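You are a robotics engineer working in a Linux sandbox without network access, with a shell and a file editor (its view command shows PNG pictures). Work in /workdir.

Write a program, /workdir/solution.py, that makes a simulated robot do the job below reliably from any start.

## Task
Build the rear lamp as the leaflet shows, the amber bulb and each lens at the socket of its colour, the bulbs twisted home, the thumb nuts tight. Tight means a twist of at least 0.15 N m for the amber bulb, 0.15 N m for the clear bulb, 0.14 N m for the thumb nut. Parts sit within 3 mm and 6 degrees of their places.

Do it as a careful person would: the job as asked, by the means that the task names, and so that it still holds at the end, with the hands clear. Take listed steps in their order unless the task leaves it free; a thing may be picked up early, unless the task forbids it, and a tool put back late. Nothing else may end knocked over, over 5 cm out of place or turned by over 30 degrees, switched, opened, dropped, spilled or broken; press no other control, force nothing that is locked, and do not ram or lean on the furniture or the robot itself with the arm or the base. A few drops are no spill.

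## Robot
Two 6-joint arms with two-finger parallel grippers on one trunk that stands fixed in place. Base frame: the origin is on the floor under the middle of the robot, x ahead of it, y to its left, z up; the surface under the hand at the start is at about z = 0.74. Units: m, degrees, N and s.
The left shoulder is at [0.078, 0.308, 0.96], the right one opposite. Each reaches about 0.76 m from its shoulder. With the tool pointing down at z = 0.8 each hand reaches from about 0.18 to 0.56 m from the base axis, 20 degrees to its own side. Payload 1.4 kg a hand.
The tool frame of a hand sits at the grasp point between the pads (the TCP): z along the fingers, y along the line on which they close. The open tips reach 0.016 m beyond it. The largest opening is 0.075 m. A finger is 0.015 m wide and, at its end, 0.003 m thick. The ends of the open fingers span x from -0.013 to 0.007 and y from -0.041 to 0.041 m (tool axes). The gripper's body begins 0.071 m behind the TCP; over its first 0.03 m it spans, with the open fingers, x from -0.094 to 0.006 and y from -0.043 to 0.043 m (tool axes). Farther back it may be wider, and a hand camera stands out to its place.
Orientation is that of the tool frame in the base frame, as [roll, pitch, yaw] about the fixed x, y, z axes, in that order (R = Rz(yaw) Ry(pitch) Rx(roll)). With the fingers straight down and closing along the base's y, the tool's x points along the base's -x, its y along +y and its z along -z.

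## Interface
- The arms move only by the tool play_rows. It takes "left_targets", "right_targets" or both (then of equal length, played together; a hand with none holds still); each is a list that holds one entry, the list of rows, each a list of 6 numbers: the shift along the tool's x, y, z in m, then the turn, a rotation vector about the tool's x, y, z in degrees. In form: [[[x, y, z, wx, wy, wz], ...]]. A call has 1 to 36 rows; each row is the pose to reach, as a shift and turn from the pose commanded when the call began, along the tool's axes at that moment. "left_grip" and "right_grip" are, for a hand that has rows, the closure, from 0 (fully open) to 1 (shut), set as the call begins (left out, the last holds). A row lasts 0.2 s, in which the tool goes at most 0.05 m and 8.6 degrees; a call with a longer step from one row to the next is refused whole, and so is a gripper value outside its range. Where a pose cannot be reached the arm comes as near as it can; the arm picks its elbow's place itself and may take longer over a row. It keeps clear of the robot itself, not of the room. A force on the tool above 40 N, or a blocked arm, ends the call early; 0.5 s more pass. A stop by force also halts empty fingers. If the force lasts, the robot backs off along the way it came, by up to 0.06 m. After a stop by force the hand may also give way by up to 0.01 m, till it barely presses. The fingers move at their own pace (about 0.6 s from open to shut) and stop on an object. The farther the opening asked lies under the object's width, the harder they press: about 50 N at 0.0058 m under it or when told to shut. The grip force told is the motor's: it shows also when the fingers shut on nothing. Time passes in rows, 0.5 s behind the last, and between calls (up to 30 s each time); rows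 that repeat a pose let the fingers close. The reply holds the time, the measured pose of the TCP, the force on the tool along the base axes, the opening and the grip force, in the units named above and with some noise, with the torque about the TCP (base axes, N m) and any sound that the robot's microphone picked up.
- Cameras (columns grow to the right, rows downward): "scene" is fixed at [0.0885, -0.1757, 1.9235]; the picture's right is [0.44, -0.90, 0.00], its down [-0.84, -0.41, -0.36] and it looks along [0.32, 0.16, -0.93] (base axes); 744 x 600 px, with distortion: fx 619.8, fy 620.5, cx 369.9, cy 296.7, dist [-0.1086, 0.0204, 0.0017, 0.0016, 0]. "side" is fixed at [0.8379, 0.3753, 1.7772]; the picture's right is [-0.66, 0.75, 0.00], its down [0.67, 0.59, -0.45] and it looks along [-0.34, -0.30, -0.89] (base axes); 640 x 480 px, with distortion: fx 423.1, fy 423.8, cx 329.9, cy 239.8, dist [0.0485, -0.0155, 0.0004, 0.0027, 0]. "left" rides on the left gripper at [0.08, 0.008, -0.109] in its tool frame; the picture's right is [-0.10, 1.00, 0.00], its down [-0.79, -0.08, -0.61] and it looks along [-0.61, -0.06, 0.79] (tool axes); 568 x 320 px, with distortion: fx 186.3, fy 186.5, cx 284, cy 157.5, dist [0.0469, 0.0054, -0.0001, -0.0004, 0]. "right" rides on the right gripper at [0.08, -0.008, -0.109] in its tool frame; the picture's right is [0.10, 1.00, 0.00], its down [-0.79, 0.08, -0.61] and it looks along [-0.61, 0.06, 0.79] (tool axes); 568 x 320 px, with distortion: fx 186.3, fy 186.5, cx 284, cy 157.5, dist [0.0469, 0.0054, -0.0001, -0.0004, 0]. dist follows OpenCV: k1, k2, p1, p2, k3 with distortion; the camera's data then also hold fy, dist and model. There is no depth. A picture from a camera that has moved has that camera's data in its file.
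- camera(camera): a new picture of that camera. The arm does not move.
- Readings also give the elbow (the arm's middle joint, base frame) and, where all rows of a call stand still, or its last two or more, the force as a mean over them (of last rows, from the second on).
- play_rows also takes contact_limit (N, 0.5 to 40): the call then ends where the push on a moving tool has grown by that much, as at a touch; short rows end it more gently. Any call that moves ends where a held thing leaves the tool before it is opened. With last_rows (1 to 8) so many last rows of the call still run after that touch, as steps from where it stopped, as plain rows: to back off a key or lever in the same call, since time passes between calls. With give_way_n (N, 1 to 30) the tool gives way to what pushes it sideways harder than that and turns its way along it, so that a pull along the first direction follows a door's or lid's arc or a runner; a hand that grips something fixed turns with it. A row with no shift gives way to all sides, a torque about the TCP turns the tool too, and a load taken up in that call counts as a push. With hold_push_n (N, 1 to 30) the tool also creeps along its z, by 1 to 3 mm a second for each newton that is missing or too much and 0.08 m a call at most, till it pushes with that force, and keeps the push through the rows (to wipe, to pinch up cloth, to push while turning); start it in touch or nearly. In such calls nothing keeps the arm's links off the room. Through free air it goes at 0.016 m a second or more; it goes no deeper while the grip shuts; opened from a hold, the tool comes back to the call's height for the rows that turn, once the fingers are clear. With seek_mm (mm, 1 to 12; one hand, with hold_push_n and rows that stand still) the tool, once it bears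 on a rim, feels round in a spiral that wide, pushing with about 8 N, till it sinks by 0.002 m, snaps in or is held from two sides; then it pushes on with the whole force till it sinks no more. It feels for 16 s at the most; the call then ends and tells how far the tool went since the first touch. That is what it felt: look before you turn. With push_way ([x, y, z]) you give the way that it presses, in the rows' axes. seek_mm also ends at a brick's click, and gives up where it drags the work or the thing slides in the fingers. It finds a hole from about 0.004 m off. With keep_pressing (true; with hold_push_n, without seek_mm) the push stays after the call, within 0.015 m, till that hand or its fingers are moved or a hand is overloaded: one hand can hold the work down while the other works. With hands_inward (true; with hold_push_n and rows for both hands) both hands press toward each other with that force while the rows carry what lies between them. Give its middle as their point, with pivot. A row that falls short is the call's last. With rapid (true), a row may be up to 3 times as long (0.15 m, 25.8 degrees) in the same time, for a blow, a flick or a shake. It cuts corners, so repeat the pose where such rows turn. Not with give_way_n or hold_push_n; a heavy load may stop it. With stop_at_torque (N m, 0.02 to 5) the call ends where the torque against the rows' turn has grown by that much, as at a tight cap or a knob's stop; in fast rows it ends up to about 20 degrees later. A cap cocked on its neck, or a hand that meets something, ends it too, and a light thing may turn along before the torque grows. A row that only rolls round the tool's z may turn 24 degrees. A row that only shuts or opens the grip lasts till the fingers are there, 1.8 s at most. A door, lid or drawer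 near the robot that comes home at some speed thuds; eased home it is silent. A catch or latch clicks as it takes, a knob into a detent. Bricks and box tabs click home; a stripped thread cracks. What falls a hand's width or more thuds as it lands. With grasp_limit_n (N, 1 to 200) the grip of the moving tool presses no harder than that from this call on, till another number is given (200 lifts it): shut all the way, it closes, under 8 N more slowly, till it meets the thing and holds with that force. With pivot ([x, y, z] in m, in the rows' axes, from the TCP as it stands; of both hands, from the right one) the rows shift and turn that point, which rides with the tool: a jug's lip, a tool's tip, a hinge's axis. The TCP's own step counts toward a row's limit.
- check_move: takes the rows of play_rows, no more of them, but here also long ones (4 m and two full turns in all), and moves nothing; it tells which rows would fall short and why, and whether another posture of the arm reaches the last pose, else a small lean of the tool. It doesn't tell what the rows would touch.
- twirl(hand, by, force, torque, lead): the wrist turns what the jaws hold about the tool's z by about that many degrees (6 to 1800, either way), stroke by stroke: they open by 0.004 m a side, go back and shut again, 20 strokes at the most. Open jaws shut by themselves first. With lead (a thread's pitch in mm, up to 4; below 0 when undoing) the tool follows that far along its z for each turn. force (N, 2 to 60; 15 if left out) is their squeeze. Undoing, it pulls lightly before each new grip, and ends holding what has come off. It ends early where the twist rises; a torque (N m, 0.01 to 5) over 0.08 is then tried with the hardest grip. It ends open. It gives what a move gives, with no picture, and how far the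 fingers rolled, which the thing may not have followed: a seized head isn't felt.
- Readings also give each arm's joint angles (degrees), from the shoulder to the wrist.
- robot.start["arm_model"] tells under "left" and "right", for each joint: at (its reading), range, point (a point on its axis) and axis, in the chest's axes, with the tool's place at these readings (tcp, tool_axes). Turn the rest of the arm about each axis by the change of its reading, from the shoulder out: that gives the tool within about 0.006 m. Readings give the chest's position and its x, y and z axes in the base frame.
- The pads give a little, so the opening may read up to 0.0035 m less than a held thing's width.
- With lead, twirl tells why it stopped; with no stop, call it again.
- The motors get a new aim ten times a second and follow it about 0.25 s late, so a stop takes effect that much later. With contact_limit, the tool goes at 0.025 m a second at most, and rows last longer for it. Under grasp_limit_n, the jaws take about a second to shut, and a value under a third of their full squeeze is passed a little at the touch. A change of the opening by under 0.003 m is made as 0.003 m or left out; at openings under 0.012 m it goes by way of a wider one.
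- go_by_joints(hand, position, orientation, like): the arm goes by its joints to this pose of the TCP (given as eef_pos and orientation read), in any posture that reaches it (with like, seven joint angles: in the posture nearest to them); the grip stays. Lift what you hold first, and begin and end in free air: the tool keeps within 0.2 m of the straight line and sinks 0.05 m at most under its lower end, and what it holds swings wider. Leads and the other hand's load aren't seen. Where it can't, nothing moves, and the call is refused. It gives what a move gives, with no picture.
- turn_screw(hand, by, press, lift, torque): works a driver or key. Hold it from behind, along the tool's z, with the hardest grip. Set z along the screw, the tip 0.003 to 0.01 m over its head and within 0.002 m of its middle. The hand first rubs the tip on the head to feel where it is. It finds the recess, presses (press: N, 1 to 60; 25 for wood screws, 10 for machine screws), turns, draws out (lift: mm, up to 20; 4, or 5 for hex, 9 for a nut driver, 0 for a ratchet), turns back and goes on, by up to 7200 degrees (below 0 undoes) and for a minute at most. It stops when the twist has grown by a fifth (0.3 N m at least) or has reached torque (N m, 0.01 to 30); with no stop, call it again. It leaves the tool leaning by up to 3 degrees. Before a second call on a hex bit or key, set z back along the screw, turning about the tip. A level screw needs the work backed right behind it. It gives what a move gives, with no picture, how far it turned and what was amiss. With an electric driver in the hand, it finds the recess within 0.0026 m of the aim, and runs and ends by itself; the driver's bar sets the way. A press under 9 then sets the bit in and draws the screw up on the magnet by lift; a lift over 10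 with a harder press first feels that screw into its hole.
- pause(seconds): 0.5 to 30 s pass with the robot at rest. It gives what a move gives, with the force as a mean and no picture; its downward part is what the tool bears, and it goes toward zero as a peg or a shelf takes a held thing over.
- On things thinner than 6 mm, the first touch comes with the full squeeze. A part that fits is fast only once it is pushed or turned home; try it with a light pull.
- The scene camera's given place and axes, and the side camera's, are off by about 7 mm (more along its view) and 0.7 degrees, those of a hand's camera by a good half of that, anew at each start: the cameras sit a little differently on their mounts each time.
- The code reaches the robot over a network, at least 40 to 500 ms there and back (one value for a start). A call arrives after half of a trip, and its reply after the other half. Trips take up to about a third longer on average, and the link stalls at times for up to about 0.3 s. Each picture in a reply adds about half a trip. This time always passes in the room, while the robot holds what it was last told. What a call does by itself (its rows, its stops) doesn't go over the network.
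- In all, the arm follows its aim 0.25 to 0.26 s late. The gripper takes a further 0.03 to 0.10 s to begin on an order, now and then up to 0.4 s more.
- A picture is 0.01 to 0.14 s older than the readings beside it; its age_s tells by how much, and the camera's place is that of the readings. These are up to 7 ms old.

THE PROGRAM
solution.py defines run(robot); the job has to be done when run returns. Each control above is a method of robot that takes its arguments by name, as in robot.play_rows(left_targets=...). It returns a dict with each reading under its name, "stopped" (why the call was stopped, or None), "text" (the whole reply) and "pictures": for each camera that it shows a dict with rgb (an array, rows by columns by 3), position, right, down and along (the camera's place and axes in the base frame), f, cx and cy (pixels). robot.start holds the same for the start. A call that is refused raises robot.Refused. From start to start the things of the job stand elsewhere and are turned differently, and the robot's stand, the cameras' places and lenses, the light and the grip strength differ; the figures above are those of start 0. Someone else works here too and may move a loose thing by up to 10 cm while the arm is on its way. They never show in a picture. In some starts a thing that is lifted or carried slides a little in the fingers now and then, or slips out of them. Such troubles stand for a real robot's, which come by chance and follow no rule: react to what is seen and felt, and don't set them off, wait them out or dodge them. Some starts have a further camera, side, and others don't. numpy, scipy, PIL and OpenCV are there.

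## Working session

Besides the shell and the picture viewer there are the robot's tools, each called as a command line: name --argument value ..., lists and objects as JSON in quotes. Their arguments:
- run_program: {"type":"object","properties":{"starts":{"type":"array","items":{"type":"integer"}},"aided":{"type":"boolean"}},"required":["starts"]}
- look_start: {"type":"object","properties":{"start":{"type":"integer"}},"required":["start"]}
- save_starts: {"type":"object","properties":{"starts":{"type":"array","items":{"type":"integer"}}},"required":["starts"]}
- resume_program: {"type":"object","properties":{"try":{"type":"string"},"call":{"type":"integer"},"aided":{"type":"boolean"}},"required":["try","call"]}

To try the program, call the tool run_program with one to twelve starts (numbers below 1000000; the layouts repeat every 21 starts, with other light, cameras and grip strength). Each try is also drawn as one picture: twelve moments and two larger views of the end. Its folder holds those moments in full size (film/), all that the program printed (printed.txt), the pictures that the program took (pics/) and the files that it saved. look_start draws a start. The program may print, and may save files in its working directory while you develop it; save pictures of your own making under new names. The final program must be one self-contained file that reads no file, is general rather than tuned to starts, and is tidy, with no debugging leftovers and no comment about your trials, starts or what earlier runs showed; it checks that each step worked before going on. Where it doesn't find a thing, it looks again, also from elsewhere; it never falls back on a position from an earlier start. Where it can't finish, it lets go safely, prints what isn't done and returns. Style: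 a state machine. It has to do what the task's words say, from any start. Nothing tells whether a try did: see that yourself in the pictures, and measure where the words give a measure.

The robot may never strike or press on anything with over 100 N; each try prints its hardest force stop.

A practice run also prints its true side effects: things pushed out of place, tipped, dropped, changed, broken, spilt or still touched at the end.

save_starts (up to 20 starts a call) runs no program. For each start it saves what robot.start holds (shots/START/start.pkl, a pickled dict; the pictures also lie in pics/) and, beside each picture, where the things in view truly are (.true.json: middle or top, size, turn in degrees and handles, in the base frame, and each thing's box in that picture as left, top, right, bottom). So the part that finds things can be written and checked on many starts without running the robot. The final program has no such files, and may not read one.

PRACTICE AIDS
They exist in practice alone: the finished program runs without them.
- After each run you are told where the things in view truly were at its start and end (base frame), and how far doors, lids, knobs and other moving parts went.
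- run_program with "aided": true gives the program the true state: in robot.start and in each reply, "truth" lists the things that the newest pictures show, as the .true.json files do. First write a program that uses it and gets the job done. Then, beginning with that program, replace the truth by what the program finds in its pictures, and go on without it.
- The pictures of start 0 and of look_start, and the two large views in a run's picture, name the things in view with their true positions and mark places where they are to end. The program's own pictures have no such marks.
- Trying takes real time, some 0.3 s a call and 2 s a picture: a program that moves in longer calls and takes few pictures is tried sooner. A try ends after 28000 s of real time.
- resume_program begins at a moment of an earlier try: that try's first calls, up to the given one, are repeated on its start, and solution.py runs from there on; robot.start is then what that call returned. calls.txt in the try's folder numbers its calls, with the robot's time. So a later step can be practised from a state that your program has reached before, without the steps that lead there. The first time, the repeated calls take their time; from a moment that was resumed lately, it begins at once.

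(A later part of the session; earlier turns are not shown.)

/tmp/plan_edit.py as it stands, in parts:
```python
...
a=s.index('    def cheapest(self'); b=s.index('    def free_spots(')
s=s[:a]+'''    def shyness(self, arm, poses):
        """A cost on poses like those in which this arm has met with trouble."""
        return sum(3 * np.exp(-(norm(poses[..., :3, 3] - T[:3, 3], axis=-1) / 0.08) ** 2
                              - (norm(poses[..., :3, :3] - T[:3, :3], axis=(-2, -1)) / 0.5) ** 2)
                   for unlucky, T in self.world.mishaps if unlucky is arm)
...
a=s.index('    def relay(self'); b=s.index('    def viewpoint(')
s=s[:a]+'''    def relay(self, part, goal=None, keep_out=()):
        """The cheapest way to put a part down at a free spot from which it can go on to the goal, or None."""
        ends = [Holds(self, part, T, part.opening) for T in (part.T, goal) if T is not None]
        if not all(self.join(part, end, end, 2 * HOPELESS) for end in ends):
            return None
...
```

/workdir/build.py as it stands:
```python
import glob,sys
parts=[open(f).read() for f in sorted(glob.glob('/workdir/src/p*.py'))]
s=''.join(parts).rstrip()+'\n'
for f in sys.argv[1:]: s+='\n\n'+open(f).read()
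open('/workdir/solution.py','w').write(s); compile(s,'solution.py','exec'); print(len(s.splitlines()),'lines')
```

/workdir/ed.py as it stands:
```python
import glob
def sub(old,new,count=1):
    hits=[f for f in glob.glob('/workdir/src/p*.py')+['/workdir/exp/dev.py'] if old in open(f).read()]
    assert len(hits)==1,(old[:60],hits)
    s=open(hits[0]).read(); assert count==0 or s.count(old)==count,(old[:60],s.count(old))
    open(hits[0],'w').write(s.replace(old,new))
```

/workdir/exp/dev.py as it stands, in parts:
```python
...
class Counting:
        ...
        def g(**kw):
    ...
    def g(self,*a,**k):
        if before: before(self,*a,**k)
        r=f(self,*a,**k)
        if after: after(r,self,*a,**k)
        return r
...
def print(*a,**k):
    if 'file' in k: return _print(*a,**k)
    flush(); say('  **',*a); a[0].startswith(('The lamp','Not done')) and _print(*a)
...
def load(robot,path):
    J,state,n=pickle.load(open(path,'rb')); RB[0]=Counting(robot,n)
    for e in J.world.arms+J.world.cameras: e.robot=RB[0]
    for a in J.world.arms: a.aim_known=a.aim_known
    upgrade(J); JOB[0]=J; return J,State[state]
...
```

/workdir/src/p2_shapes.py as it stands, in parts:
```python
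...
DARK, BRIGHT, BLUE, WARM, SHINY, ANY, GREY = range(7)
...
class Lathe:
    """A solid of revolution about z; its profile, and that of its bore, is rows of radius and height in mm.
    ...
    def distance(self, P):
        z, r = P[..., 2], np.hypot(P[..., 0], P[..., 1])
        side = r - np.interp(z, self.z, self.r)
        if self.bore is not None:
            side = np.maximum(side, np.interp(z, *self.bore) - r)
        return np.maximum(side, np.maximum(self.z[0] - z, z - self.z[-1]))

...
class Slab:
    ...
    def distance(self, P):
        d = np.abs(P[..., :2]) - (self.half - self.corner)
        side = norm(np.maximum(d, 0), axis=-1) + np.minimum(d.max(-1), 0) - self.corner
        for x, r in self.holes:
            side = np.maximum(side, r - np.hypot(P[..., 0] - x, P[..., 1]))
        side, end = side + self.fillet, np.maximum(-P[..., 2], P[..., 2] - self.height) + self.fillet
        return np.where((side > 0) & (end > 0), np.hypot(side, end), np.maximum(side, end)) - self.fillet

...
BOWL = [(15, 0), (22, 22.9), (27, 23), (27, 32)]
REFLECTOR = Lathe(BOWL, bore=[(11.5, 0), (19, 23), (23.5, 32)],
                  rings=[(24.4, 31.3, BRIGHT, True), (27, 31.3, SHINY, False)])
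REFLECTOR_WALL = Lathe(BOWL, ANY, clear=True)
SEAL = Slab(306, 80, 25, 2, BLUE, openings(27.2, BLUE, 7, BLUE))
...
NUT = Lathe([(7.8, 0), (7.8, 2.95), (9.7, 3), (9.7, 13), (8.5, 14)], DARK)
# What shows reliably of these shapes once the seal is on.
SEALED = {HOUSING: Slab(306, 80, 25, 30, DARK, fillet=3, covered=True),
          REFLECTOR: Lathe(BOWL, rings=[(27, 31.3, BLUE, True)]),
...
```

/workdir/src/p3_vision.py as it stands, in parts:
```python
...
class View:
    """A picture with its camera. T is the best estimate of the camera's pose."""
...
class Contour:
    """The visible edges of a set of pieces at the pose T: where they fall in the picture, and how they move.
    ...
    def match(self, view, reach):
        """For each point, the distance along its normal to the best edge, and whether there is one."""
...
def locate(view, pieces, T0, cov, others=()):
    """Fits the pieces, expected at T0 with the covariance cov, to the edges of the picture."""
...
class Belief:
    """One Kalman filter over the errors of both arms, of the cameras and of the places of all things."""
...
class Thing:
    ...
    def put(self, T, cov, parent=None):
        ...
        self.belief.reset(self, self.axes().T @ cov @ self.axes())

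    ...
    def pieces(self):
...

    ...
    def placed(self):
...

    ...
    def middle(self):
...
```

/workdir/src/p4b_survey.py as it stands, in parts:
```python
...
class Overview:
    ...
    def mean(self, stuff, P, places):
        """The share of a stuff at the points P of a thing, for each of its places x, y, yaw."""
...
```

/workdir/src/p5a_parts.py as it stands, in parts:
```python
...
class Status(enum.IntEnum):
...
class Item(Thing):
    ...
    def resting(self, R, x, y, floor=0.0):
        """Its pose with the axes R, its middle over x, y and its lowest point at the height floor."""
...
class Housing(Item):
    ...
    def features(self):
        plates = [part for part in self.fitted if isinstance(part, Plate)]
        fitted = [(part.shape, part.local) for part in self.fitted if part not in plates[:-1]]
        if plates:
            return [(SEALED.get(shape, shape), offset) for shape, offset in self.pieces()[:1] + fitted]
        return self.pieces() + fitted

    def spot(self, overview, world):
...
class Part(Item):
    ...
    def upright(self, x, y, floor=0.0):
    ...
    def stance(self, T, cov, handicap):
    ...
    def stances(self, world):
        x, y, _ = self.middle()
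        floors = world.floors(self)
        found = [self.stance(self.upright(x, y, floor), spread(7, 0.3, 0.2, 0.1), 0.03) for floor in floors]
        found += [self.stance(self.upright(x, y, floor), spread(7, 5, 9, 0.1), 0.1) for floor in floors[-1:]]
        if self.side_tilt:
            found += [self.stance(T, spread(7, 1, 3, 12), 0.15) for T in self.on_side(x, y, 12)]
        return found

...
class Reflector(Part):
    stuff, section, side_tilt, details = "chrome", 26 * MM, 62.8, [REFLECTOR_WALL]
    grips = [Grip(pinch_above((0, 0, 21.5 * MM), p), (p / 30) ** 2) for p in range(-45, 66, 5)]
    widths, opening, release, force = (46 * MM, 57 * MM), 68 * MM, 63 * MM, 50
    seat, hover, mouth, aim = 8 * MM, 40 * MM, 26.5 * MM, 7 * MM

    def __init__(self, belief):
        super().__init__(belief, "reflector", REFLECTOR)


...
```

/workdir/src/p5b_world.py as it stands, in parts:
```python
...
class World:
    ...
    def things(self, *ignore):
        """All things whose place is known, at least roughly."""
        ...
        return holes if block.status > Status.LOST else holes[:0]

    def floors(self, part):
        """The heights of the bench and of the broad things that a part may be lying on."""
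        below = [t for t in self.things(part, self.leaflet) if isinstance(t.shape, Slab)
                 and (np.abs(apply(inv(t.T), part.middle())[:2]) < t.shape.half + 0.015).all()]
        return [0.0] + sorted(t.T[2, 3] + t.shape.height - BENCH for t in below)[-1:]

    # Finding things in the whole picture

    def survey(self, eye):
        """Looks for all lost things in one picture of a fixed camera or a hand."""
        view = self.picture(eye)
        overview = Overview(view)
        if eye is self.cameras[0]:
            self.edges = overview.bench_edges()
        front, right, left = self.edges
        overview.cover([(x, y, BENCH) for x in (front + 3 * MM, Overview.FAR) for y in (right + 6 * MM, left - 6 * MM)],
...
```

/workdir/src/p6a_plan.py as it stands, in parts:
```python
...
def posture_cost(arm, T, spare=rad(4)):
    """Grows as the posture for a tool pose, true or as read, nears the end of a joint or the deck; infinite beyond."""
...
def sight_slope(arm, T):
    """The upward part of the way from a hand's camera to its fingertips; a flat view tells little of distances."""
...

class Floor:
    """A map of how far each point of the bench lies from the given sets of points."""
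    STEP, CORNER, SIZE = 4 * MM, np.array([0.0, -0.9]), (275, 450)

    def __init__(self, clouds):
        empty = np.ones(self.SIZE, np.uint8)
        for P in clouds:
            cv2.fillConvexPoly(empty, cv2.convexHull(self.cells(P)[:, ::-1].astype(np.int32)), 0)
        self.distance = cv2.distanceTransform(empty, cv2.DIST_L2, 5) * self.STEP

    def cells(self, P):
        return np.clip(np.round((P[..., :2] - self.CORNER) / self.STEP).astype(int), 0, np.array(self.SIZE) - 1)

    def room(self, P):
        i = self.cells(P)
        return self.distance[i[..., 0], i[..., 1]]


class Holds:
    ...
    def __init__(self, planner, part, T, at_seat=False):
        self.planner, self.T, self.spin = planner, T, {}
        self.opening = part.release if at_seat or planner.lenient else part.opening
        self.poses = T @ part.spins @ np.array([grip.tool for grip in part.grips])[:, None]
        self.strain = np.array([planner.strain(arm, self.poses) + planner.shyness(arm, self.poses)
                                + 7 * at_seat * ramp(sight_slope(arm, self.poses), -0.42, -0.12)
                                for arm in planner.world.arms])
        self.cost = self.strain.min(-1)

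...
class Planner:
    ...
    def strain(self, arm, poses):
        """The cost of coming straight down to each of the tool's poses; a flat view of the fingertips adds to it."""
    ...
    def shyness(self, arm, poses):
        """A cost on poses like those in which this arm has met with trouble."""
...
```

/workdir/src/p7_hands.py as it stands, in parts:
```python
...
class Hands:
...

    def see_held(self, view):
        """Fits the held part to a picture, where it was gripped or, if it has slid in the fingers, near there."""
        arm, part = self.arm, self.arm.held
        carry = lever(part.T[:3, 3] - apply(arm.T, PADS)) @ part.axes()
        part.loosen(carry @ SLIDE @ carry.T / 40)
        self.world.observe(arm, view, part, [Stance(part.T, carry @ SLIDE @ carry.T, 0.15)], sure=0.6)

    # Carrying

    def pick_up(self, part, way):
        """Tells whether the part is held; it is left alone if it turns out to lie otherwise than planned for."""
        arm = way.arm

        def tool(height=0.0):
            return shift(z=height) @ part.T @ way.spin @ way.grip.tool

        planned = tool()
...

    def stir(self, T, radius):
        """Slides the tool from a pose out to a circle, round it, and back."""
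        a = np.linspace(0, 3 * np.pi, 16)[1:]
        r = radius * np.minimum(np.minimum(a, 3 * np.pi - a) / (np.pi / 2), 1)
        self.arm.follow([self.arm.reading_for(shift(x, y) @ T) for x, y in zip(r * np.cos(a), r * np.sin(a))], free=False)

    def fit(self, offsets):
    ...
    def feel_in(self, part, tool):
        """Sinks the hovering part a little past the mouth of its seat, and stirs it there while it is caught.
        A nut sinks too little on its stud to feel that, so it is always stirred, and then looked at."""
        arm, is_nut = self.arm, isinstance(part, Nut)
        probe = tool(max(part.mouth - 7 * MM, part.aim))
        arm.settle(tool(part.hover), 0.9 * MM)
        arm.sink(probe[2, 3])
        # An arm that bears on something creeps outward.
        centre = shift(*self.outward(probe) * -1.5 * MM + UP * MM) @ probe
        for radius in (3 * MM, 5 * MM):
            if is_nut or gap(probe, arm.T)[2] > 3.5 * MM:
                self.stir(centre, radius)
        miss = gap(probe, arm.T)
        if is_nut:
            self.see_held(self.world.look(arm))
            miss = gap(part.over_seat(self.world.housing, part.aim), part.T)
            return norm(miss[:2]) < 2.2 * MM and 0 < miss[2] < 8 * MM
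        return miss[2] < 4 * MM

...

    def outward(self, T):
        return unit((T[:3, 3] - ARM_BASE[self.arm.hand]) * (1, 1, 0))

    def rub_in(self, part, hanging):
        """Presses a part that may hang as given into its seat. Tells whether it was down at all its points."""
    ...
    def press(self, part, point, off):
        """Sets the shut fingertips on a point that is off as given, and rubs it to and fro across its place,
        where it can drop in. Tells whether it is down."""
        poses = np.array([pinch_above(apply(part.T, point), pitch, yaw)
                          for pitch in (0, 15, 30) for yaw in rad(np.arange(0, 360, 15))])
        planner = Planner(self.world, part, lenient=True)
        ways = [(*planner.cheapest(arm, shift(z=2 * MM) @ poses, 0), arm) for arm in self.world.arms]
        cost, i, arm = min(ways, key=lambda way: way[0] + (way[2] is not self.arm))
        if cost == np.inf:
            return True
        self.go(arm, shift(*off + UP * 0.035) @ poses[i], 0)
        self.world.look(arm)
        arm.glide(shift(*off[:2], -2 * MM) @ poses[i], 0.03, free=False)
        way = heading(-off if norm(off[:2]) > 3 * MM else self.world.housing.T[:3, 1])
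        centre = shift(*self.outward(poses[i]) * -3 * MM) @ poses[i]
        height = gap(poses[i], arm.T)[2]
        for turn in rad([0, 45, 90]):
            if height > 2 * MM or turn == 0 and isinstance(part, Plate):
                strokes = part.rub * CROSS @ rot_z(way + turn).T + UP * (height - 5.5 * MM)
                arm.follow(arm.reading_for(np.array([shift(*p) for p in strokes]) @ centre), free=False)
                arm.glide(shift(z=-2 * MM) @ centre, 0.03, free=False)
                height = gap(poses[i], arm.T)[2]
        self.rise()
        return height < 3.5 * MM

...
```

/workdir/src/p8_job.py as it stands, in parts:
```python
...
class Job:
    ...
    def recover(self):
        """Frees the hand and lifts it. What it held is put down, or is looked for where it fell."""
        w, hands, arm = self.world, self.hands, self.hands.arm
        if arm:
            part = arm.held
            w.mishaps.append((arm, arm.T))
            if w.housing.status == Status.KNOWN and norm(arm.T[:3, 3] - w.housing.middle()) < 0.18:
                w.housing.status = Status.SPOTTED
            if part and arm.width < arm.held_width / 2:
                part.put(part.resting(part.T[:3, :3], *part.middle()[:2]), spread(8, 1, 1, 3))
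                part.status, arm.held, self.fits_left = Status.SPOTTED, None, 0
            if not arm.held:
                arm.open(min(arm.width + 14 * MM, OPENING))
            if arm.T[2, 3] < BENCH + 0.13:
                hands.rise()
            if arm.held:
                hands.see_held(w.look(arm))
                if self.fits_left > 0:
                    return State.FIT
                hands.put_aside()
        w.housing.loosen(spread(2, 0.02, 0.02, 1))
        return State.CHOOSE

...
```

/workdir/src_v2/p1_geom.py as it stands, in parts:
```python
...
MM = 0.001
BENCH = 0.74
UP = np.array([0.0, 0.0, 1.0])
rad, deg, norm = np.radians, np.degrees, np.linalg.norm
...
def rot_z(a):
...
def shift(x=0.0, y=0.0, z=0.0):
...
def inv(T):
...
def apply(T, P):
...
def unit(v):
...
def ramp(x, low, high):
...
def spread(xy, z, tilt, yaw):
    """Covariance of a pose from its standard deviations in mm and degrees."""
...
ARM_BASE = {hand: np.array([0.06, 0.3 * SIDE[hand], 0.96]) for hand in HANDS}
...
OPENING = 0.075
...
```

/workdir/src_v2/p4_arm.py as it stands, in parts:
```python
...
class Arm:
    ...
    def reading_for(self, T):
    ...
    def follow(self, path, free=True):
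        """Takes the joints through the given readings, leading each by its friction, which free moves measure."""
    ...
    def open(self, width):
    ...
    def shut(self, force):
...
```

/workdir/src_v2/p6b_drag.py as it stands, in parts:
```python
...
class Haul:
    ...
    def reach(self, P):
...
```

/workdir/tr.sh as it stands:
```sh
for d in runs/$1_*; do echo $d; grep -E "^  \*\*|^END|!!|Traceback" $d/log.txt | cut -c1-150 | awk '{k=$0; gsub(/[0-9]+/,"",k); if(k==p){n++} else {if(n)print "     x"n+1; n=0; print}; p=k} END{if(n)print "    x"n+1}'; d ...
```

```bash
cd /workdir; cat > b7.py <<'EOF'
from ckl import *
S=pickle.load(open('b5.pkl','rb')); R=Reflector(Belief()); I=np.eye(4)
def L(rings): return Lathe(BOWL,bore=[(11.5,0),(19,23),(23.5,32)],rings=rings)
P=[(L([(24.4,31.3,ANY,True),(27,31.3,SHINY,False),(11.5,1,DARK,True),(13,2,DARK,False)]),I),(REFLECTOR_WALL,I)]
D=[]
for s in S:
    v=View(s['pic']); v.T=s['T']; v.blind=s['blind']; x,y,_=s['mid']
    up=max((locate(v,P,st.T,s['cov']+st.cov,s['others']) for st in [R.stance(R.upright(x,y,f),spread(5,.3,.2,.1),0) for f in s['floors']]),key=lambda g:g.fit)
    if up.fit>.55: D.append((v,up.T,s['others']))
names='DARK BRIGHT BLUE WARM SHINY ANY GREY'.split()
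def ev(shape):
    o=[]
    for v,T,oth in D:
        c=Contour(v,[(shape,I)],T,oth)
        if len(c.at)<5: continue
        m,f=c.match(v,2.); side=np.sign((c.points-T[:3,3])[:,:2]@(v.T[:2,3]-T[:2,3]))
        h=f&(np.abs(m)<c.tolerance); mm=m*norm(c.points-v.T[:3,3],axis=1)/186*1e3
        o.append([c.weight[h].sum()/c.weight.sum(),c.weight.sum()]+[h[side==k].mean() if (side==k).any() else np.nan for k in(1,-1)]+[np.median(mm[f&(side==k)]) if (f&(side==k)).any() else np.nan for k in(1,-1)])
    o=np.array(o); return 'hit %.2f (p10 %.2f) len %.0f near %.2f far %.2f miss near %.2f far %.2f'%(o[:,0].mean(),np.percentile(o[:,0],10),*np.nanmean(o[:,1:],0))
for r,z,inw,tones in[(27,31.3,False,(SHINY,ANY,GREY,BLUE,DARK)),(26.5,31.3,False,(SHINY,GREY)),(24.4,31.3,True,(BRIGHT,ANY,DARK)),(25,31.3,True,(BRIGHT,ANY)),(23.5,31.3,True,(ANY,)),(11.5,1,True,(DARK,)),(11,1,True,(DARK,)),(12,1,True,(DARK,)),(13,2,False,(DARK,)),(13.7,2,False,(DARK,)),(22,24,True,(DARK,ANY)),(23,24,True,(DARK,)),(21,24,True,(DARK,))]:
    for t in tones: print(r,z,names[t],ev(Lathe(BOWL,bore=[(11.5,0),(15,1),(23,23),(23.5,32)],rings=[(r,z,t,inw)])))
for t in(ANY,BRIGHT,SHINY): print('wall',names[t],ev(Lathe(BOWL,t)))
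EOF
time python3 b7.py
```

```text
27 31.3 SHINY hit 0.68 (p10 0.50) len 87 near 0.72 far 0.62 miss near -0.08 far -0.28
27 31.3 ANY hit 0.64 (p10 0.52) len 87 near 0.72 far 0.53 miss near -0.10 far -0.42
27 31.3 GREY hit 0.60 (p10 0.37) len 87 near 0.56 far 0.67 miss near 0.13 far -0.02
27 31.3 BLUE hit 0.00 (p10 0.00) len 87 near 0.00 far 0.00 miss near -0.44 far -1.14
27 31.3 DARK hit 0.29 (p10 0.06) len 87 near 0.34 far 0.20 miss near -0.08 far -0.79
26.5 31.3 SHINY hit 0.63 (p10 0.43) len 86 near 0.60 far 0.67 miss near 0.34 far 0.00
26.5 31.3 GREY hit 0.48 (p10 0.29) len 86 near 0.39 far 0.61 miss near 0.41 far 0.27
24.4 31.3 BRIGHT hit 0.56 (p10 0.25) len 79 near 0.42 far 0.72 miss near 0.14 far -0.21
24.4 31.3 ANY hit 0.75 (p10 0.59) len 79 near 0.69 far 0.82 miss near 0.01 far -0.22
24.4 31.3 DARK hit 0.24 (p10 0.00) len 79 near 0.34 far 0.13 miss near -0.30 far -0.00
25 31.3 BRIGHT hit 0.49 (p10 0.25) len 81 near 0.29 far 0.73 miss near -0.05 far 0.09
25 31.3 ANY hit 0.64 (p10 0.53) len 81 near 0.49 far 0.81 miss near 0.29 far 0.17
23.5 31.3 ANY hit 0.37 (p10 0.25) len 76 near 0.39 far 0.33 miss near -0.51 far -0.80
11.5 1 DARK hit 0.60 (p10 0.13) len 26 near 0.45 far 0.61 miss near 0.11 far 0.28
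11 1 DARK hit 0.63 (p10 0.15) len 25 near 0.50 far 0.64 miss near -0.05 far -0.04
12 1 DARK hit 0.39 (p10 0.13) len 27 near 0.23 far 0.41 miss near 0.32 far 0.68
13 2 DARK hit 0.57 (p10 0.04) len 30 near 0.37 far 0.70 miss near 0.22 far 0.35
13.7 2 DARK hit 0.59 (p10 0.04) len 31 near 0.34 far 0.74 miss near -0.07 far -0.26
22 24 DARK hit 0.10 (p10 0.00) len 45 near 0.11 far 0.10 miss near -0.59 far 0.98
22 24 ANY hit 0.27 (p10 0.10) len 45 near 0.59 far 0.17 miss near 0.53 far 0.94
23 24 DARK hit 0.06 (p10 0.00) len 41 near 0.10 far 0.05 miss near -0.38 far -0.55
21 24 DARK hit 0.35 (p10 0.14) len 51 near 0.11 far 0.48 miss near 0.56 far 0.40
wall ANY hit 0.52 (p10 0.32) len 107 near 0.56 far 0.45 miss near 0.05 far -0.54
wall BRIGHT hit 0.44 (p10 0.20) len 107 near 0.43 far 0.39 miss near 0.21 far -0.20
wall SHINY hit 0.52 (p10 0.28) len 107 near 0.57 far 0.47 miss near 0.08 far -0.61
real	0m11.552s
user	0m10.409s
sys	0m1.382s
```

```bash
cd /workdir; cat > b6v.py <<'EOF'
RING=[(24.4,31.3,ANY,True),(26.9,31.3,SHINY,False)]; BASE=[(11.2,1,DARK,True),(13.4,2,DARK,False)]
def L(rings): return Lathe(BOWL,bore=[(11.5,0),(15,1),(22,23),(23.5,32)],rings=rings)
V={'in':[L(RING+BASE),REFLECTOR_WALL],'in nowall':[L(RING+BASE)]}
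EOF
time python3 b6.py; python3 - <<'EOF'
import pickle,numpy as np
np.set_printoptions(precision=1,suppress=True)
r=pickle.load(open('/workdir/b6.pkl','rb')); a,b=[np.array(x) for x in r.values()]
print(np.sort(np.hypot(*(a[:,4:]-b[:,4:]).T))[-12:]); print(np.sort(a[:,2])[-14:],np.sort(b[:,2])[-14:])
EOF
```

```text
84
in fit pct [0.44 0.52 0.61 0.69 0.79] lean wins 1 tilt>6 8 bad [0.24 0.3  0.37]
in nowall fit pct [0.4  0.53 0.64 0.72 0.81] lean wins 1 tilt>6 16 bad [0.22 0.28 0.34]
[ 0.5  0.7  0.8  0.9  1.   1.7  1.7  1.9  2.2  6.4  6.6 20.3]
[ 5.5  5.5  5.8  5.9  5.9  6.   9.2 10.  11.3 14.  14.1 14.9 17.1 31.9] [11.  12.1 12.5 13.2 13.6 13.9 14.4 14.9 15.5 16.6 16.6 18.  25.8 32.3]
real	0m38.491s
user	0m43.350s
sys	0m0.855s
```

```bash
cd /workdir; cat > e6.py <<'EOF'
from ed import sub
sub('''REFLECTOR = Lathe(BOWL, bore=[(11.5, 0), (19, 23), (23.5, 32)],
                  rings=[(24.4, 31.3, BRIGHT, True), (27, 31.3, SHINY, False)])
''','''BORE = [(11.5, 0), (15, 1), (22, 23), (23.5, 32)]
RIM = [(24.4, 31.3, ANY, True), (26.9, 31.3, SHINY, False)]
REFLECTOR = Lathe(BOWL, bore=BORE, rings=RIM + [(11.2, 1, DARK, True), (13.4, 2, DARK, False)])
''')
sub('''# What shows reliably of these shapes once the seal is on.
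''','''# What shows reliably of these shapes in the lamp, and once the seal is on.
FITTED = {REFLECTOR: Lathe(BOWL, bore=BORE, rings=[(24.4, 31.3, BRIGHT, True), (27, 31.3, SHINY, False)])}
''')
sub('''        return self.pieces() + fitted
''','''        return self.pieces() + [(FITTED.get(shape, shape), offset) for shape, offset in fitted]
''')
sub('''    stuff, section, side_tilt, details = "chrome", 26 * MM, 62.8, [REFLECTOR_WALL]
''','''    stuff, section, side_tilt, details, least_fit = "chrome", 26 * MM, 62.8, [REFLECTOR_WALL], 0.48
''')
sub('''        found += [self.stance(self.upright(x, y, floor), spread(7, 5, 9, 0.1), 0.1) for floor in floors[-1:]]
''','''        if world.may_lean(self):
            found.append(self.stance(self.upright(x, y, floors[-1]), spread(7, 5, 9, 0.1), 0.1))
''')
sub('''    # Finding things in the whole picture
''','''    def may_lean(self, part):
        """Whether a broad thing is near enough for the part to lean on it."""
        foot = (part.middle() * (1, 1, 0) + UP * (BENCH + 4 * MM))[None]
        return any(shape.distance(apply(inv(A), foot))[0] < part.shape.r.max() + 3 * MM
                   for t in self.things(part) if isinstance(t.shape, Slab) for shape, A in t.placed())

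    # Finding things in the whole picture
''')
sub('''        self.strain = np.array([planner.strain(arm, self.poses) + planner.shyness(arm, self.poses)
                                + 7 * at_seat * ramp(sight_slope(arm, self.poses), -0.42, -0.12)
                                for arm in planner.world.arms])
''','''        self.strain = np.array([planner.strain(arm, self.poses) + planner.shyness(arm, self.poses)
                                + (clumsiness(arm, self.poses) if at_seat else 0) for arm in planner.world.arms])
''')
sub('''class Floor:
''','''def outward(arm, T):
    return unit((T[..., :3, 3] - ARM_BASE[arm.hand]) * (1, 1, 0))


def clumsiness(arm, T):
    """A cost on tool poses that are bad for fine work: with a flat view, or with no reach to spare."""
    farther = T.copy()
    farther[..., :3, 3] += 0.015 * outward(arm, T)
    return 7 * ramp(sight_slope(arm, T), -0.42, -0.12) + 5 * np.isinf(posture_cost(arm, farther, 0))


class Floor:
''')
sub('''    def outward(self, T):
        return unit((T[:3, 3] - ARM_BASE[self.arm.hand]) * (1, 1, 0))

''','')
sub('self.outward(','outward(arm, ',0)
sub('''    def stir(self, T, radius):''','''    def slide(self, T, offsets):
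        """Slides the tool through those offsets from a pose that it can reach."""
        path = self.arm.reading_for(np.array([shift(*offset) for offset in offsets]) @ T)
        self.arm.follow([self.arm.q] + [q for q in path if not np.isnan(q).any()], free=False)

    def stir(self, T, radius):''')
sub('''        self.arm.follow([self.arm.reading_for(shift(x, y) @ T) for x, y in zip(r * np.cos(a), r * np.sin(a))], free=False)
''','''        self.slide(T, zip(r * np.cos(a), r * np.sin(a)))
''')
sub('''                strokes = part.rub * CROSS @ rot_z(way + turn).T + UP * (height - 5.5 * MM)
                arm.follow(arm.reading_for(np.array([shift(*p) for p in strokes]) @ centre), free=False)
''','''                self.slide(centre, part.rub * CROSS @ rot_z(way + turn).T + UP * (height - 5.5 * MM))
''')
EOF
python3 e6.py; sed -n '/def follow/,/self.play(aims)/p' src/p4_arm.py; sed -n 1,60p src/p1_geom.py | grep -n "def \|^[A-Z]" | head -40; grep -n "def unit" -A3 src/p1_geom.py
```

```text
    def follow(self, path, free=True):
        """Takes the joints through the given readings, leading each by its friction, which free moves measure."""
        self.resync()
        aims, at, way = [], self.q.copy(), np.zeros(6)
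        for q in self.paced(path):
            turning = np.abs(q - at) > rad(0.08) + BACKLASH
            way = np.where(turning, np.sign(q - at), way)
            at = np.where(turning, q, at)
            aims.append(np.where(way == 0, self.aim, q + self.drag(q, way)))
        self.play(aims)
14:MM = 0.001
15:BENCH = 0.74
16:UP = np.array([0.0, 0.0, 1.0])
20:def rot(v):
24:def rotvec(R):
28:def rot_x(a):
33:def rot_y(a):
38:def rot_z(a):
43:def pose(R=np.eye(3), p=(0, 0, 0)):
49:def shift(x=0.0, y=0.0, z=0.0):
53:def on_bench(x, y, yaw=0.0, height=0.0):
57:def inv(T):
91:def unit(v):
92-    return v / (norm(v, axis=-1, keepdims=True) + 1e-12)
93-
94-
```

```bash
cd /workdir; cat > e6.py <<'EOF'
from ed import sub
sub('''            part = arm.held
            w.mishaps.append((arm, arm.T))
''','''            w.mishaps.append((arm, arm.T))
''')
sub('''            if part and arm.width < arm.held_width / 2:
                part.put(part.resting(part.T[:3, :3], *part.middle()[:2]), spread(8, 1, 1, 3))
                part.status, arm.held, self.fits_left = Status.SPOTTED, None, 0
            if not arm.held:
                arm.open(min(arm.width + 14 * MM, OPENING))
''','''            if not (arm.held and hands.still_holds()):
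                self.fits_left = 0
                arm.open(min(arm.width + 14 * MM, OPENING))
''')
sub('''    # Carrying
''','''    def still_holds(self):
        """Squeezes again; a part that is gone is taken to lie below."""
        arm = self.arm
        part, arm.held = arm.held, None
        arm.shut(part.force)
        if arm.width > arm.held_width / 2:
            arm.held = part
        else:
            part.put(part.resting(part.T[:3, :3], *part.middle()[:2]), spread(8, 1, 1, 3))
            part.status = Status.SPOTTED
        return arm.held is not None

    # Carrying
''')
EOF
python3 e6.py; python3 build.py exp/dev.py; cp -r src src_v3
```

```text
2649 lines
```

run_program --starts '[5,7,8,9,10,11]' --aided true

```text
start 5: the program ran to its end; ended at 859 s after 433 calls; force stops 0; side effects: none; picture: runs/053_start5/film.png
truly, at the start (base frame, m): lamp housing middle [0.561, -0.042, 0.764], turned -148.0 degrees; reflector bowl middle [0.564, 0.414, 0.756], turned -112.0 degrees; amber lens middle [0.462, -0.534, 0.759], turned -139.0 degrees; reflector bowl middle [0.465, 0.425, 0.756], turned 161.0 degrees; red lens middle [0.432, -0.276, 0.759], turned 1.0 degrees; reflector bowl middle [0.588, 0.16, 0.764], turned -151.0 degrees; clear lens middle [0.548, -0.26, 0.759], turned -97.0 degrees; blue seal middle [0.771, 0.267, 0.758], turned -116.0 degrees; chrome bezel middle [0.665, -0.382, 0.76], turned -85.0 degrees; amber bulb middle [0.367, 0.244, 0.751], turned 101.0 degrees; clear bulb middle [0.363, 0.176, 0.751], turned 93.0 degrees; clear bulb middle [0.456, 0.273, 0.769], turned -99.0 degrees; thumb nut middle [0.435, -0.364, 0.747], turned -122.0 degrees; thumb nut middle [0.506, -0.365, 0.747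], turned -41.0 degrees; bulb block middle [0.447, 0.216, 0.748], turned -99.0 degrees; reflector block middle [0.566, 0.273, 0.747], turned -85.0 degrees
truly, at the end (base frame, m): lamp housing middle [0.414, -0.072, 0.764], turned -91.0 degrees; reflector bowl middle [0.408, -0.072, 0.764], turned 175.0 degrees; amber lens middle [0.462, -0.534, 0.759], turned -139.0 degrees; reflector bowl middle [0.408, 0.002, 0.764], turned 104.0 degrees; red lens middle [0.529, -0.444, 0.759], turned 51.0 degrees; reflector bowl middle [0.406, -0.145, 0.764], turned 177.0 degrees; clear lens middle [0.548, -0.26, 0.759], turned -97.0 degrees; blue seal middle [0.771, 0.267, 0.758], turned -116.0 degrees; chrome bezel middle [0.665, -0.382, 0.76], turned -85.0 degrees; amber bulb middle [0.408, 0.002, 0.777], turned 89.0 degrees; clear bulb middle [0.406, -0.146, 0.777], turned 113.0 degrees; clear bulb middle [0.407, -0.072, 0.777], turned 130.0 degrees; thumb nut middle [0.435, -0.364, 0.747], turned -122.0 degrees; thumb nut middle [0.506, -0.365, 0.747], turned -41.0 degrees; seal rest middle [0.771, 0.267, 0.748], turned -116.0 degrees; reflector block middle [0.566, 0.273, 0.747], turned -85.0 degrees
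setbacks 17

start 7: the program ran to its end; ended at 1730 s after 824 calls; force stops 0; side effects: none; picture: runs/053_start7/film.png
truly, at the start (base frame, m): lamp housing middle [0.479, 0.079, 0.764], turned 126.0 degrees; reflector bowl middle [0.567, 0.587, 0.756], turned -68.0 degrees; amber lens middle [0.626, -0.423, 0.759], turned 86.0 degrees; reflector bowl middle [0.582, 0.36, 0.764], turned -109.0 degrees; red lens middle [0.564, -0.144, 0.759], turned -156.0 degrees; reflector bowl middle [0.448, 0.555, 0.756], turned 31.0 degrees; clear lens middle [0.54, -0.28, 0.759], turned -122.0 degrees; blue seal middle [0.707, 0.415, 0.758], turned -95.0 degrees; chrome bezel middle [0.688, -0.196, 0.76], turned -88.0 degrees; amber bulb middle [0.41, 0.362, 0.751], turned 33.0 degrees; clear bulb middle [0.416, 0.277, 0.751], turned 179.0 degrees; clear bulb middle [0.407, 0.466, 0.751], turned 144.0 degrees; thumb nut middle [0.44, -0.129, 0.747], turned 30.0 degrees; thumb nut middle [0.421, -0.191, 0.747], turned -100.0 degrees; bulb block middle [0.483, 0.376, 0.748], turned -90.0 degrees; reflector block middle [0.563, 0.388, 0.747], turned -81.0 degrees
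truly, at the end (base frame, m): lamp housing middle [0.436, 0.073, 0.764], turned 73.0 degrees; reflector bowl middle [0.421, 0.0, 0.764], turned -145.0 degrees; amber lens middle [0.422, 0.0, 0.791], turned 138.0 degrees; reflector bowl middle [0.443, 0.071, 0.764], turned -153.0 degrees; red lens middle [0.443, 0.071, 0.791], turned -132.0 degrees; reflector bowl middle [0.465, 0.142, 0.764], turned -24.0 degrees; clear lens middle [0.465, 0.142, 0.791], turned -89.0 degrees; blue seal middle [0.443, 0.071, 0.771], turned -107.0 degrees; chrome bezel middle [0.444, 0.071, 0.779], turned -107.0 degrees; amber bulb middle [0.421, 0.001, 0.777], turned 96.0 degrees; clear bulb middle [0.465, 0.142, 0.777], turned -34.0 degrees; clear bulb middle [0.443, 0.071, 0.777], turned -62.0 degrees; thumb nut middle [0.484, 0.203, 0.789], turned 48.0 degrees; thumb nut middle [0.402, -0.06, 0.789], turned -56.0 degrees
The lamp is built.
setbacks 0

start 8: the program ran to its end; ended at 2364 s after 985 calls; force stops 0; side effects: none; picture: runs/053_start8/film.png
truly, at the start (base frame, m): lamp housing middle [0.454, -0.03, 0.764], turned 34.0 degrees; reflector bowl middle [0.698, 0.28, 0.756], turned 114.0 degrees; amber lens middle [0.456, -0.45, 0.759], turned -179.0 degrees; reflector bowl middle [0.48, 0.3, 0.764], turned -88.0 degrees; red lens middle [0.481, -0.248, 0.759], turned 154.0 degrees; reflector bowl middle [0.332, 0.337, 0.756], turned 37.0 degrees; clear lens middle [0.45, -0.355, 0.759], turned -77.0 degrees; blue seal middle [0.585, 0.369, 0.758], turned -85.0 degrees; chrome bezel middle [0.605, -0.386, 0.76], turned -92.0 degrees; amber bulb middle [0.325, 0.154, 0.751], turned 91.0 degrees; clear bulb middle [0.408, 0.172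, 0.751], turned 20.0 degrees; clear bulb middle [0.408, 0.363, 0.769], turned -87.0 degrees; thumb nut middle [0.361, -0.19, 0.747], turned 123.0 degrees; thumb nut middle [0.348, -0.441, 0.747], turned -50.0 degrees; bulb block middle [0.411, 0.305, 0.748], turned -87.0 degrees; reflector block middle [0.48, 0.3, 0.747], turned -88.0 degrees
truly, at the end (base frame, m): lamp housing middle [0.385, 0.02, 0.764], turned 64.0 degrees; reflector bowl middle [0.359, -0.05, 0.764], turned 64.0 degrees; amber lens middle [0.456, -0.45, 0.759], turned -179.0 degrees; reflector bowl middle [0.424, 0.083, 0.764], turned -97.0 degrees; red lens middle [0.481, -0.248, 0.759], turned 154.0 degrees; reflector bowl middle [0.391, 0.017, 0.764], turned -1.0 degrees; clear lens middle [0.45, -0.355, 0.759], turned -77.0 degrees; blue seal middle [0.585, 0.369, 0.758], turned -85.0 degrees; chrome bezel middle [0.605, -0.386, 0.76], turned -92.0 degrees; amber bulb middle [0.347, -0.056, 0.783], turned 80.0 degrees; clear bulb middle [0.391, 0.017, 0.777], turned 52.0 degrees; clear bulb middle [0.423, 0.084, 0.777], turned 107.0 degrees; thumb nut middle [0.361, -0.19, 0.747], turned 123.0 degrees; thumb nut middle [0.348, -0.441, 0.747], turned -50.0 degrees; bezel rest middle [0.605, -0.386, 0.748], turned -92.0 degrees; fuse carton middle [0.488, -0.846, 0.75], turned -93.0 degrees
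setbacks 17

start 9: the program ran to its end; ended at 1082 s after 529 calls; force stops 0; side effects: none; picture: runs/053_start9/film.png
truly, at the start (base frame, m): lamp housing middle [0.581, 0.001, 0.764], turned -93.0 degrees; reflector bowl middle [0.588, 0.503, 0.756], turned -58.0 degrees; amber lens middle [0.485, -0.482, 0.759], turned 52.0 degrees; reflector bowl middle [0.459, 0.037, 0.756], turned 105.0 degrees; red lens middle [0.579, -0.24, 0.759], turned -80.0 degrees; reflector bowl middle [0.725, 0.129, 0.756], turned 21.0 degrees; clear lens middle [0.545, -0.365, 0.759], turned -118.0 degrees; blue seal middle [0.71, 0.34, 0.758], turned -96.0 degrees; chrome bezel middle [0.73, -0.377, 0.76], turned -94.0 degrees; amber bulb middle [0.417, 0.343, 0.751], turned -117.0 degrees; clear bulb middle [0.459, 0.12, 0.751], turned -177.0 degrees; clear bulb middle [0.487, 0.445, 0.751], turned -49.0 degrees; thumb nut middle [0.438, -0.185, 0.747], turned 118.0 degrees; thumb nut middle [0.437, -0.255, 0.747], turned 46.0 degrees; bulb block middle [0.483, 0.276, 0.748], turned -90.0 degrees; reflector block middle [0.578, 0.306, 0.747], turned -90.0 degrees
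truly, at the end (base frame, m): lamp housing middle [0.444, 0.013, 0.764], turned -110.0 degrees; reflector bowl middle [0.437, 0.015, 0.764], turned -138.0 degrees; amber lens middle [0.485, -0.482, 0.759], turned 52.0 degrees; reflector bowl middle [0.463, 0.086, 0.764], turned 60.0 degrees; red lens middle [0.579, -0.24, 0.759], turned -80.0 degrees; reflector bowl middle [0.413, -0.054, 0.764], turned -61.0 degrees; clear lens middle [0.545, -0.365, 0.759], turned -118.0 degrees; blue seal middle [0.71, 0.34, 0.758], turned -96.0 degrees; chrome bezel middle [0.73, -0.377, 0.76], turned -94.0 degrees; amber bulb middle [0.454, 0.094, 0.783], turned -171.0 degrees; clear bulb middle [0.438, 0.015, 0.777], turned 108.0 degrees; clear bulb middle [0.413, -0.054, 0.777], turned 74.0 degrees; thumb nut middle [0.438, -0.185, 0.747], turned 118.0 degrees; thumb nut middle [0.437, -0.255, 0.747], turned 46.0 degrees; bezel rest middle [0.73, -0.377, 0.748], turned -94.0 degrees; fuse carton middle [0.588, -0.846, 0.75], turned -93.0 degrees
setbacks 17

start 10: the program ran to its end; ended at 2011 s after 990 calls; force stops 0; side effects: none; picture: runs/053_start10/film.png
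truly, at the start (base frame, m): lamp housing middle [0.582, -0.115, 0.764], turned -102.0 degrees; reflector bowl middle [0.477, 0.173, 0.764], turned 1.0 degrees; amber lens middle [0.394, -0.452, 0.759], turned -86.0 degrees; reflector bowl middle [0.475, 0.405, 0.756], turned -147.0 degrees; red lens middle [0.472, -0.343, 0.759], turned -86.0 degrees; reflector bowl middle [0.353, -0.174, 0.756], turned -147.0 degrees; clear lens middle [0.478, -0.441, 0.759], turned -90.0 degrees; blue seal middle [0.605, 0.237, 0.758], turned -103.0 degrees; chrome bezel middle [0.573, -0.462, 0.76], turned -91.0 degrees; amber bulb middle [0.318, 0.113, 0.751], turned -141.0 degrees; clear bulb middle [0.431, -0.107, 0.751], turned -78.0 degrees; clear bulb middle [0.335, 0.195, 0.751], turned -95.0 degrees; thumb nut middle [0.441, -0.202, 0.747], turned -151.0 degrees; thumb nut middle [0.359, -0.519, 0.747], turned -124.0 degrees; bulb block middle [0.383, 0.176, 0.748], turned -90.0 degrees; reflector block middle [0.475, 0.21, 0.747], turned -92.0 degrees
truly, at the end (base frame, m): lamp housing middle [0.459, -0.075, 0.764], turned -60.0 degrees; reflector bowl middle [0.49, -0.143, 0.764], turned -33.0 degrees; amber lens middle [0.416, -0.014, 0.791], turned 55.0 degrees; reflector bowl middle [0.453, -0.079, 0.764], turned 158.0 degrees; red lens middle [0.453, -0.078, 0.791], turned -96.0 degrees; reflector bowl middle [0.416, -0.015, 0.764], turned -138.0 degrees; clear lens middle [0.49, -0.142, 0.791], turned -92.0 degrees; blue seal middle [0.453, -0.078, 0.771], turned -60.0 degrees; chrome bezel middle [0.453, -0.078, 0.779], turned -60.0 degrees; amber bulb middle [0.416, -0.014, 0.777], turned 113.0 degrees; clear bulb middle [0.453, -0.078, 0.777], turned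 154.0 degrees; clear bulb middle [0.49, -0.142, 0.777], turned 107.0 degrees; thumb nut middle [0.522, -0.198, 0.789], turned 129.0 degrees; thumb nut middle [0.384, 0.041, 0.789], turned -150.0 degrees
The lamp is built.
setbacks 9

start 11: the program ran to its end; ended at 1495 s after 821 calls; force stops 0; side effects: none; picture: runs/053_start11/film.png
truly, at the start (base frame, m): lamp housing middle [0.585, 0.055, 0.764], turned 9.0 degrees; reflector bowl middle [0.549, 0.421, 0.76], turned -104.0 degrees; amber lens middle [0.57, -0.362, 0.759], turned -87.0 degrees; reflector bowl middle [0.578, 0.302, 0.764], turned 99.0 degrees; red lens middle [0.525, -0.108, 0.759], turned 121.0 degrees; reflector bowl middle [0.509, 0.603, 0.756], turned 109.0 degrees; clear lens middle [0.557, -0.264, 0.759], turned 93.0 degrees; blue seal middle [0.698, 0.437, 0.758], turned -93.0 degrees; chrome bezel middle [0.673, -0.275, 0.76], turned -91.0 degrees; amber bulb middle [0.406, 0.312, 0.751], turned 64.0 degrees; clear bulb middle [0.533, 0.177, 0.751], turned -57.0 degrees; clear bulb middle [0.416, 0.431, 0.751], turned 25.0 degrees; thumb nut middle [0.546, -0.185, 0.747], turned -3.0 degrees; thumb nut middle [0.429, -0.274, 0.747], turned 66.0 degrees; bulb block middle [0.483, 0.376, 0.748], turned -90.0 degrees; reflector block middle [0.578, 0.346, 0.747], turned -99.0 degrees
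truly, at the end (base frame, m): lamp housing middle [0.415, 0.048, 0.764], turned 91.0 degrees; reflector bowl middle [0.42, 0.121, 0.764], turned -145.0 degrees; amber lens middle [0.424, -0.027, 0.791], turned -74.0 degrees; reflector bowl middle [0.422, 0.047, 0.764], turned 59.0 degrees; red lens middle [0.422, 0.047, 0.791], turned -149.0 degrees; reflector bowl middle [0.423, -0.026, 0.764], turned 24.0 degrees; clear lens middle [0.421, 0.121, 0.791], turned 143.0 degrees; blue seal middle [0.422, 0.048, 0.771], turned -89.0 degrees; chrome bezel middle [0.422, 0.047, 0.779], turned -89.0 degrees; amber bulb middle [0.423, -0.026, 0.777], turned 86.0 degrees; clear bulb middle [0.42, 0.122, 0.777], turned -13.0 degrees; clear bulb middle [0.422, 0.048, 0.777], turned 124.0 degrees; thumb nut middle [0.419, 0.186, 0.789], turned -2.0 degrees; thumb nut middle [0.424, -0.09, 0.789], turned 79.0 degrees
The lamp is built.
setbacks 0
```

```bash
cd /workdir; sh tr.sh 053
```

```text
runs/053_start10
  ** turn: the grip on the seated clear bulb is 0 mm wide
  ** fetch: the clear bulb is not where it was
     x8
  ** The lamp is built.
END END calls 990 t 2011.2 real 1348 cpu 276 setbacks 9
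runs/053_start11
  ** The lamp is built.
END END calls 821 t 1495.3 real 1016 cpu 114 setbacks 0
runs/053_start5
  ** turn: the grip on the seated amber bulb is 0 mm wide
  ** fetch: there is no way to bring the seal to its seat
     x4
END RECOVER calls 433 t 858.7 real 479 cpu 110 setbacks 17
runs/053_start7
  ** The lamp is built.
END END calls 824 t 1730.3 real 1170 cpu 115 setbacks 0
runs/053_start8
  ** turn: the grip on the seated amber bulb is 0 mm wide
  ** fetch: the amber bulb is not where it was
     x2
  ** fetch: the grip on the amber bulb is 0 mm wide
  ** fetch: there is no way to bring the clear bulb to its seat
END SURVEY calls 985 t 2363.0 real 1052 cpu 324 setbacks 17
runs/053_start9
  ** fetch: the reflector is not where it was
     x9
  ** turn: the grip on the seated amber bulb is 0 mm wide
  ** fetch: the amber bulb is not where it was
END SURVEY calls 529 t 1081.1 real 611 cpu 184 setbacks 17
```

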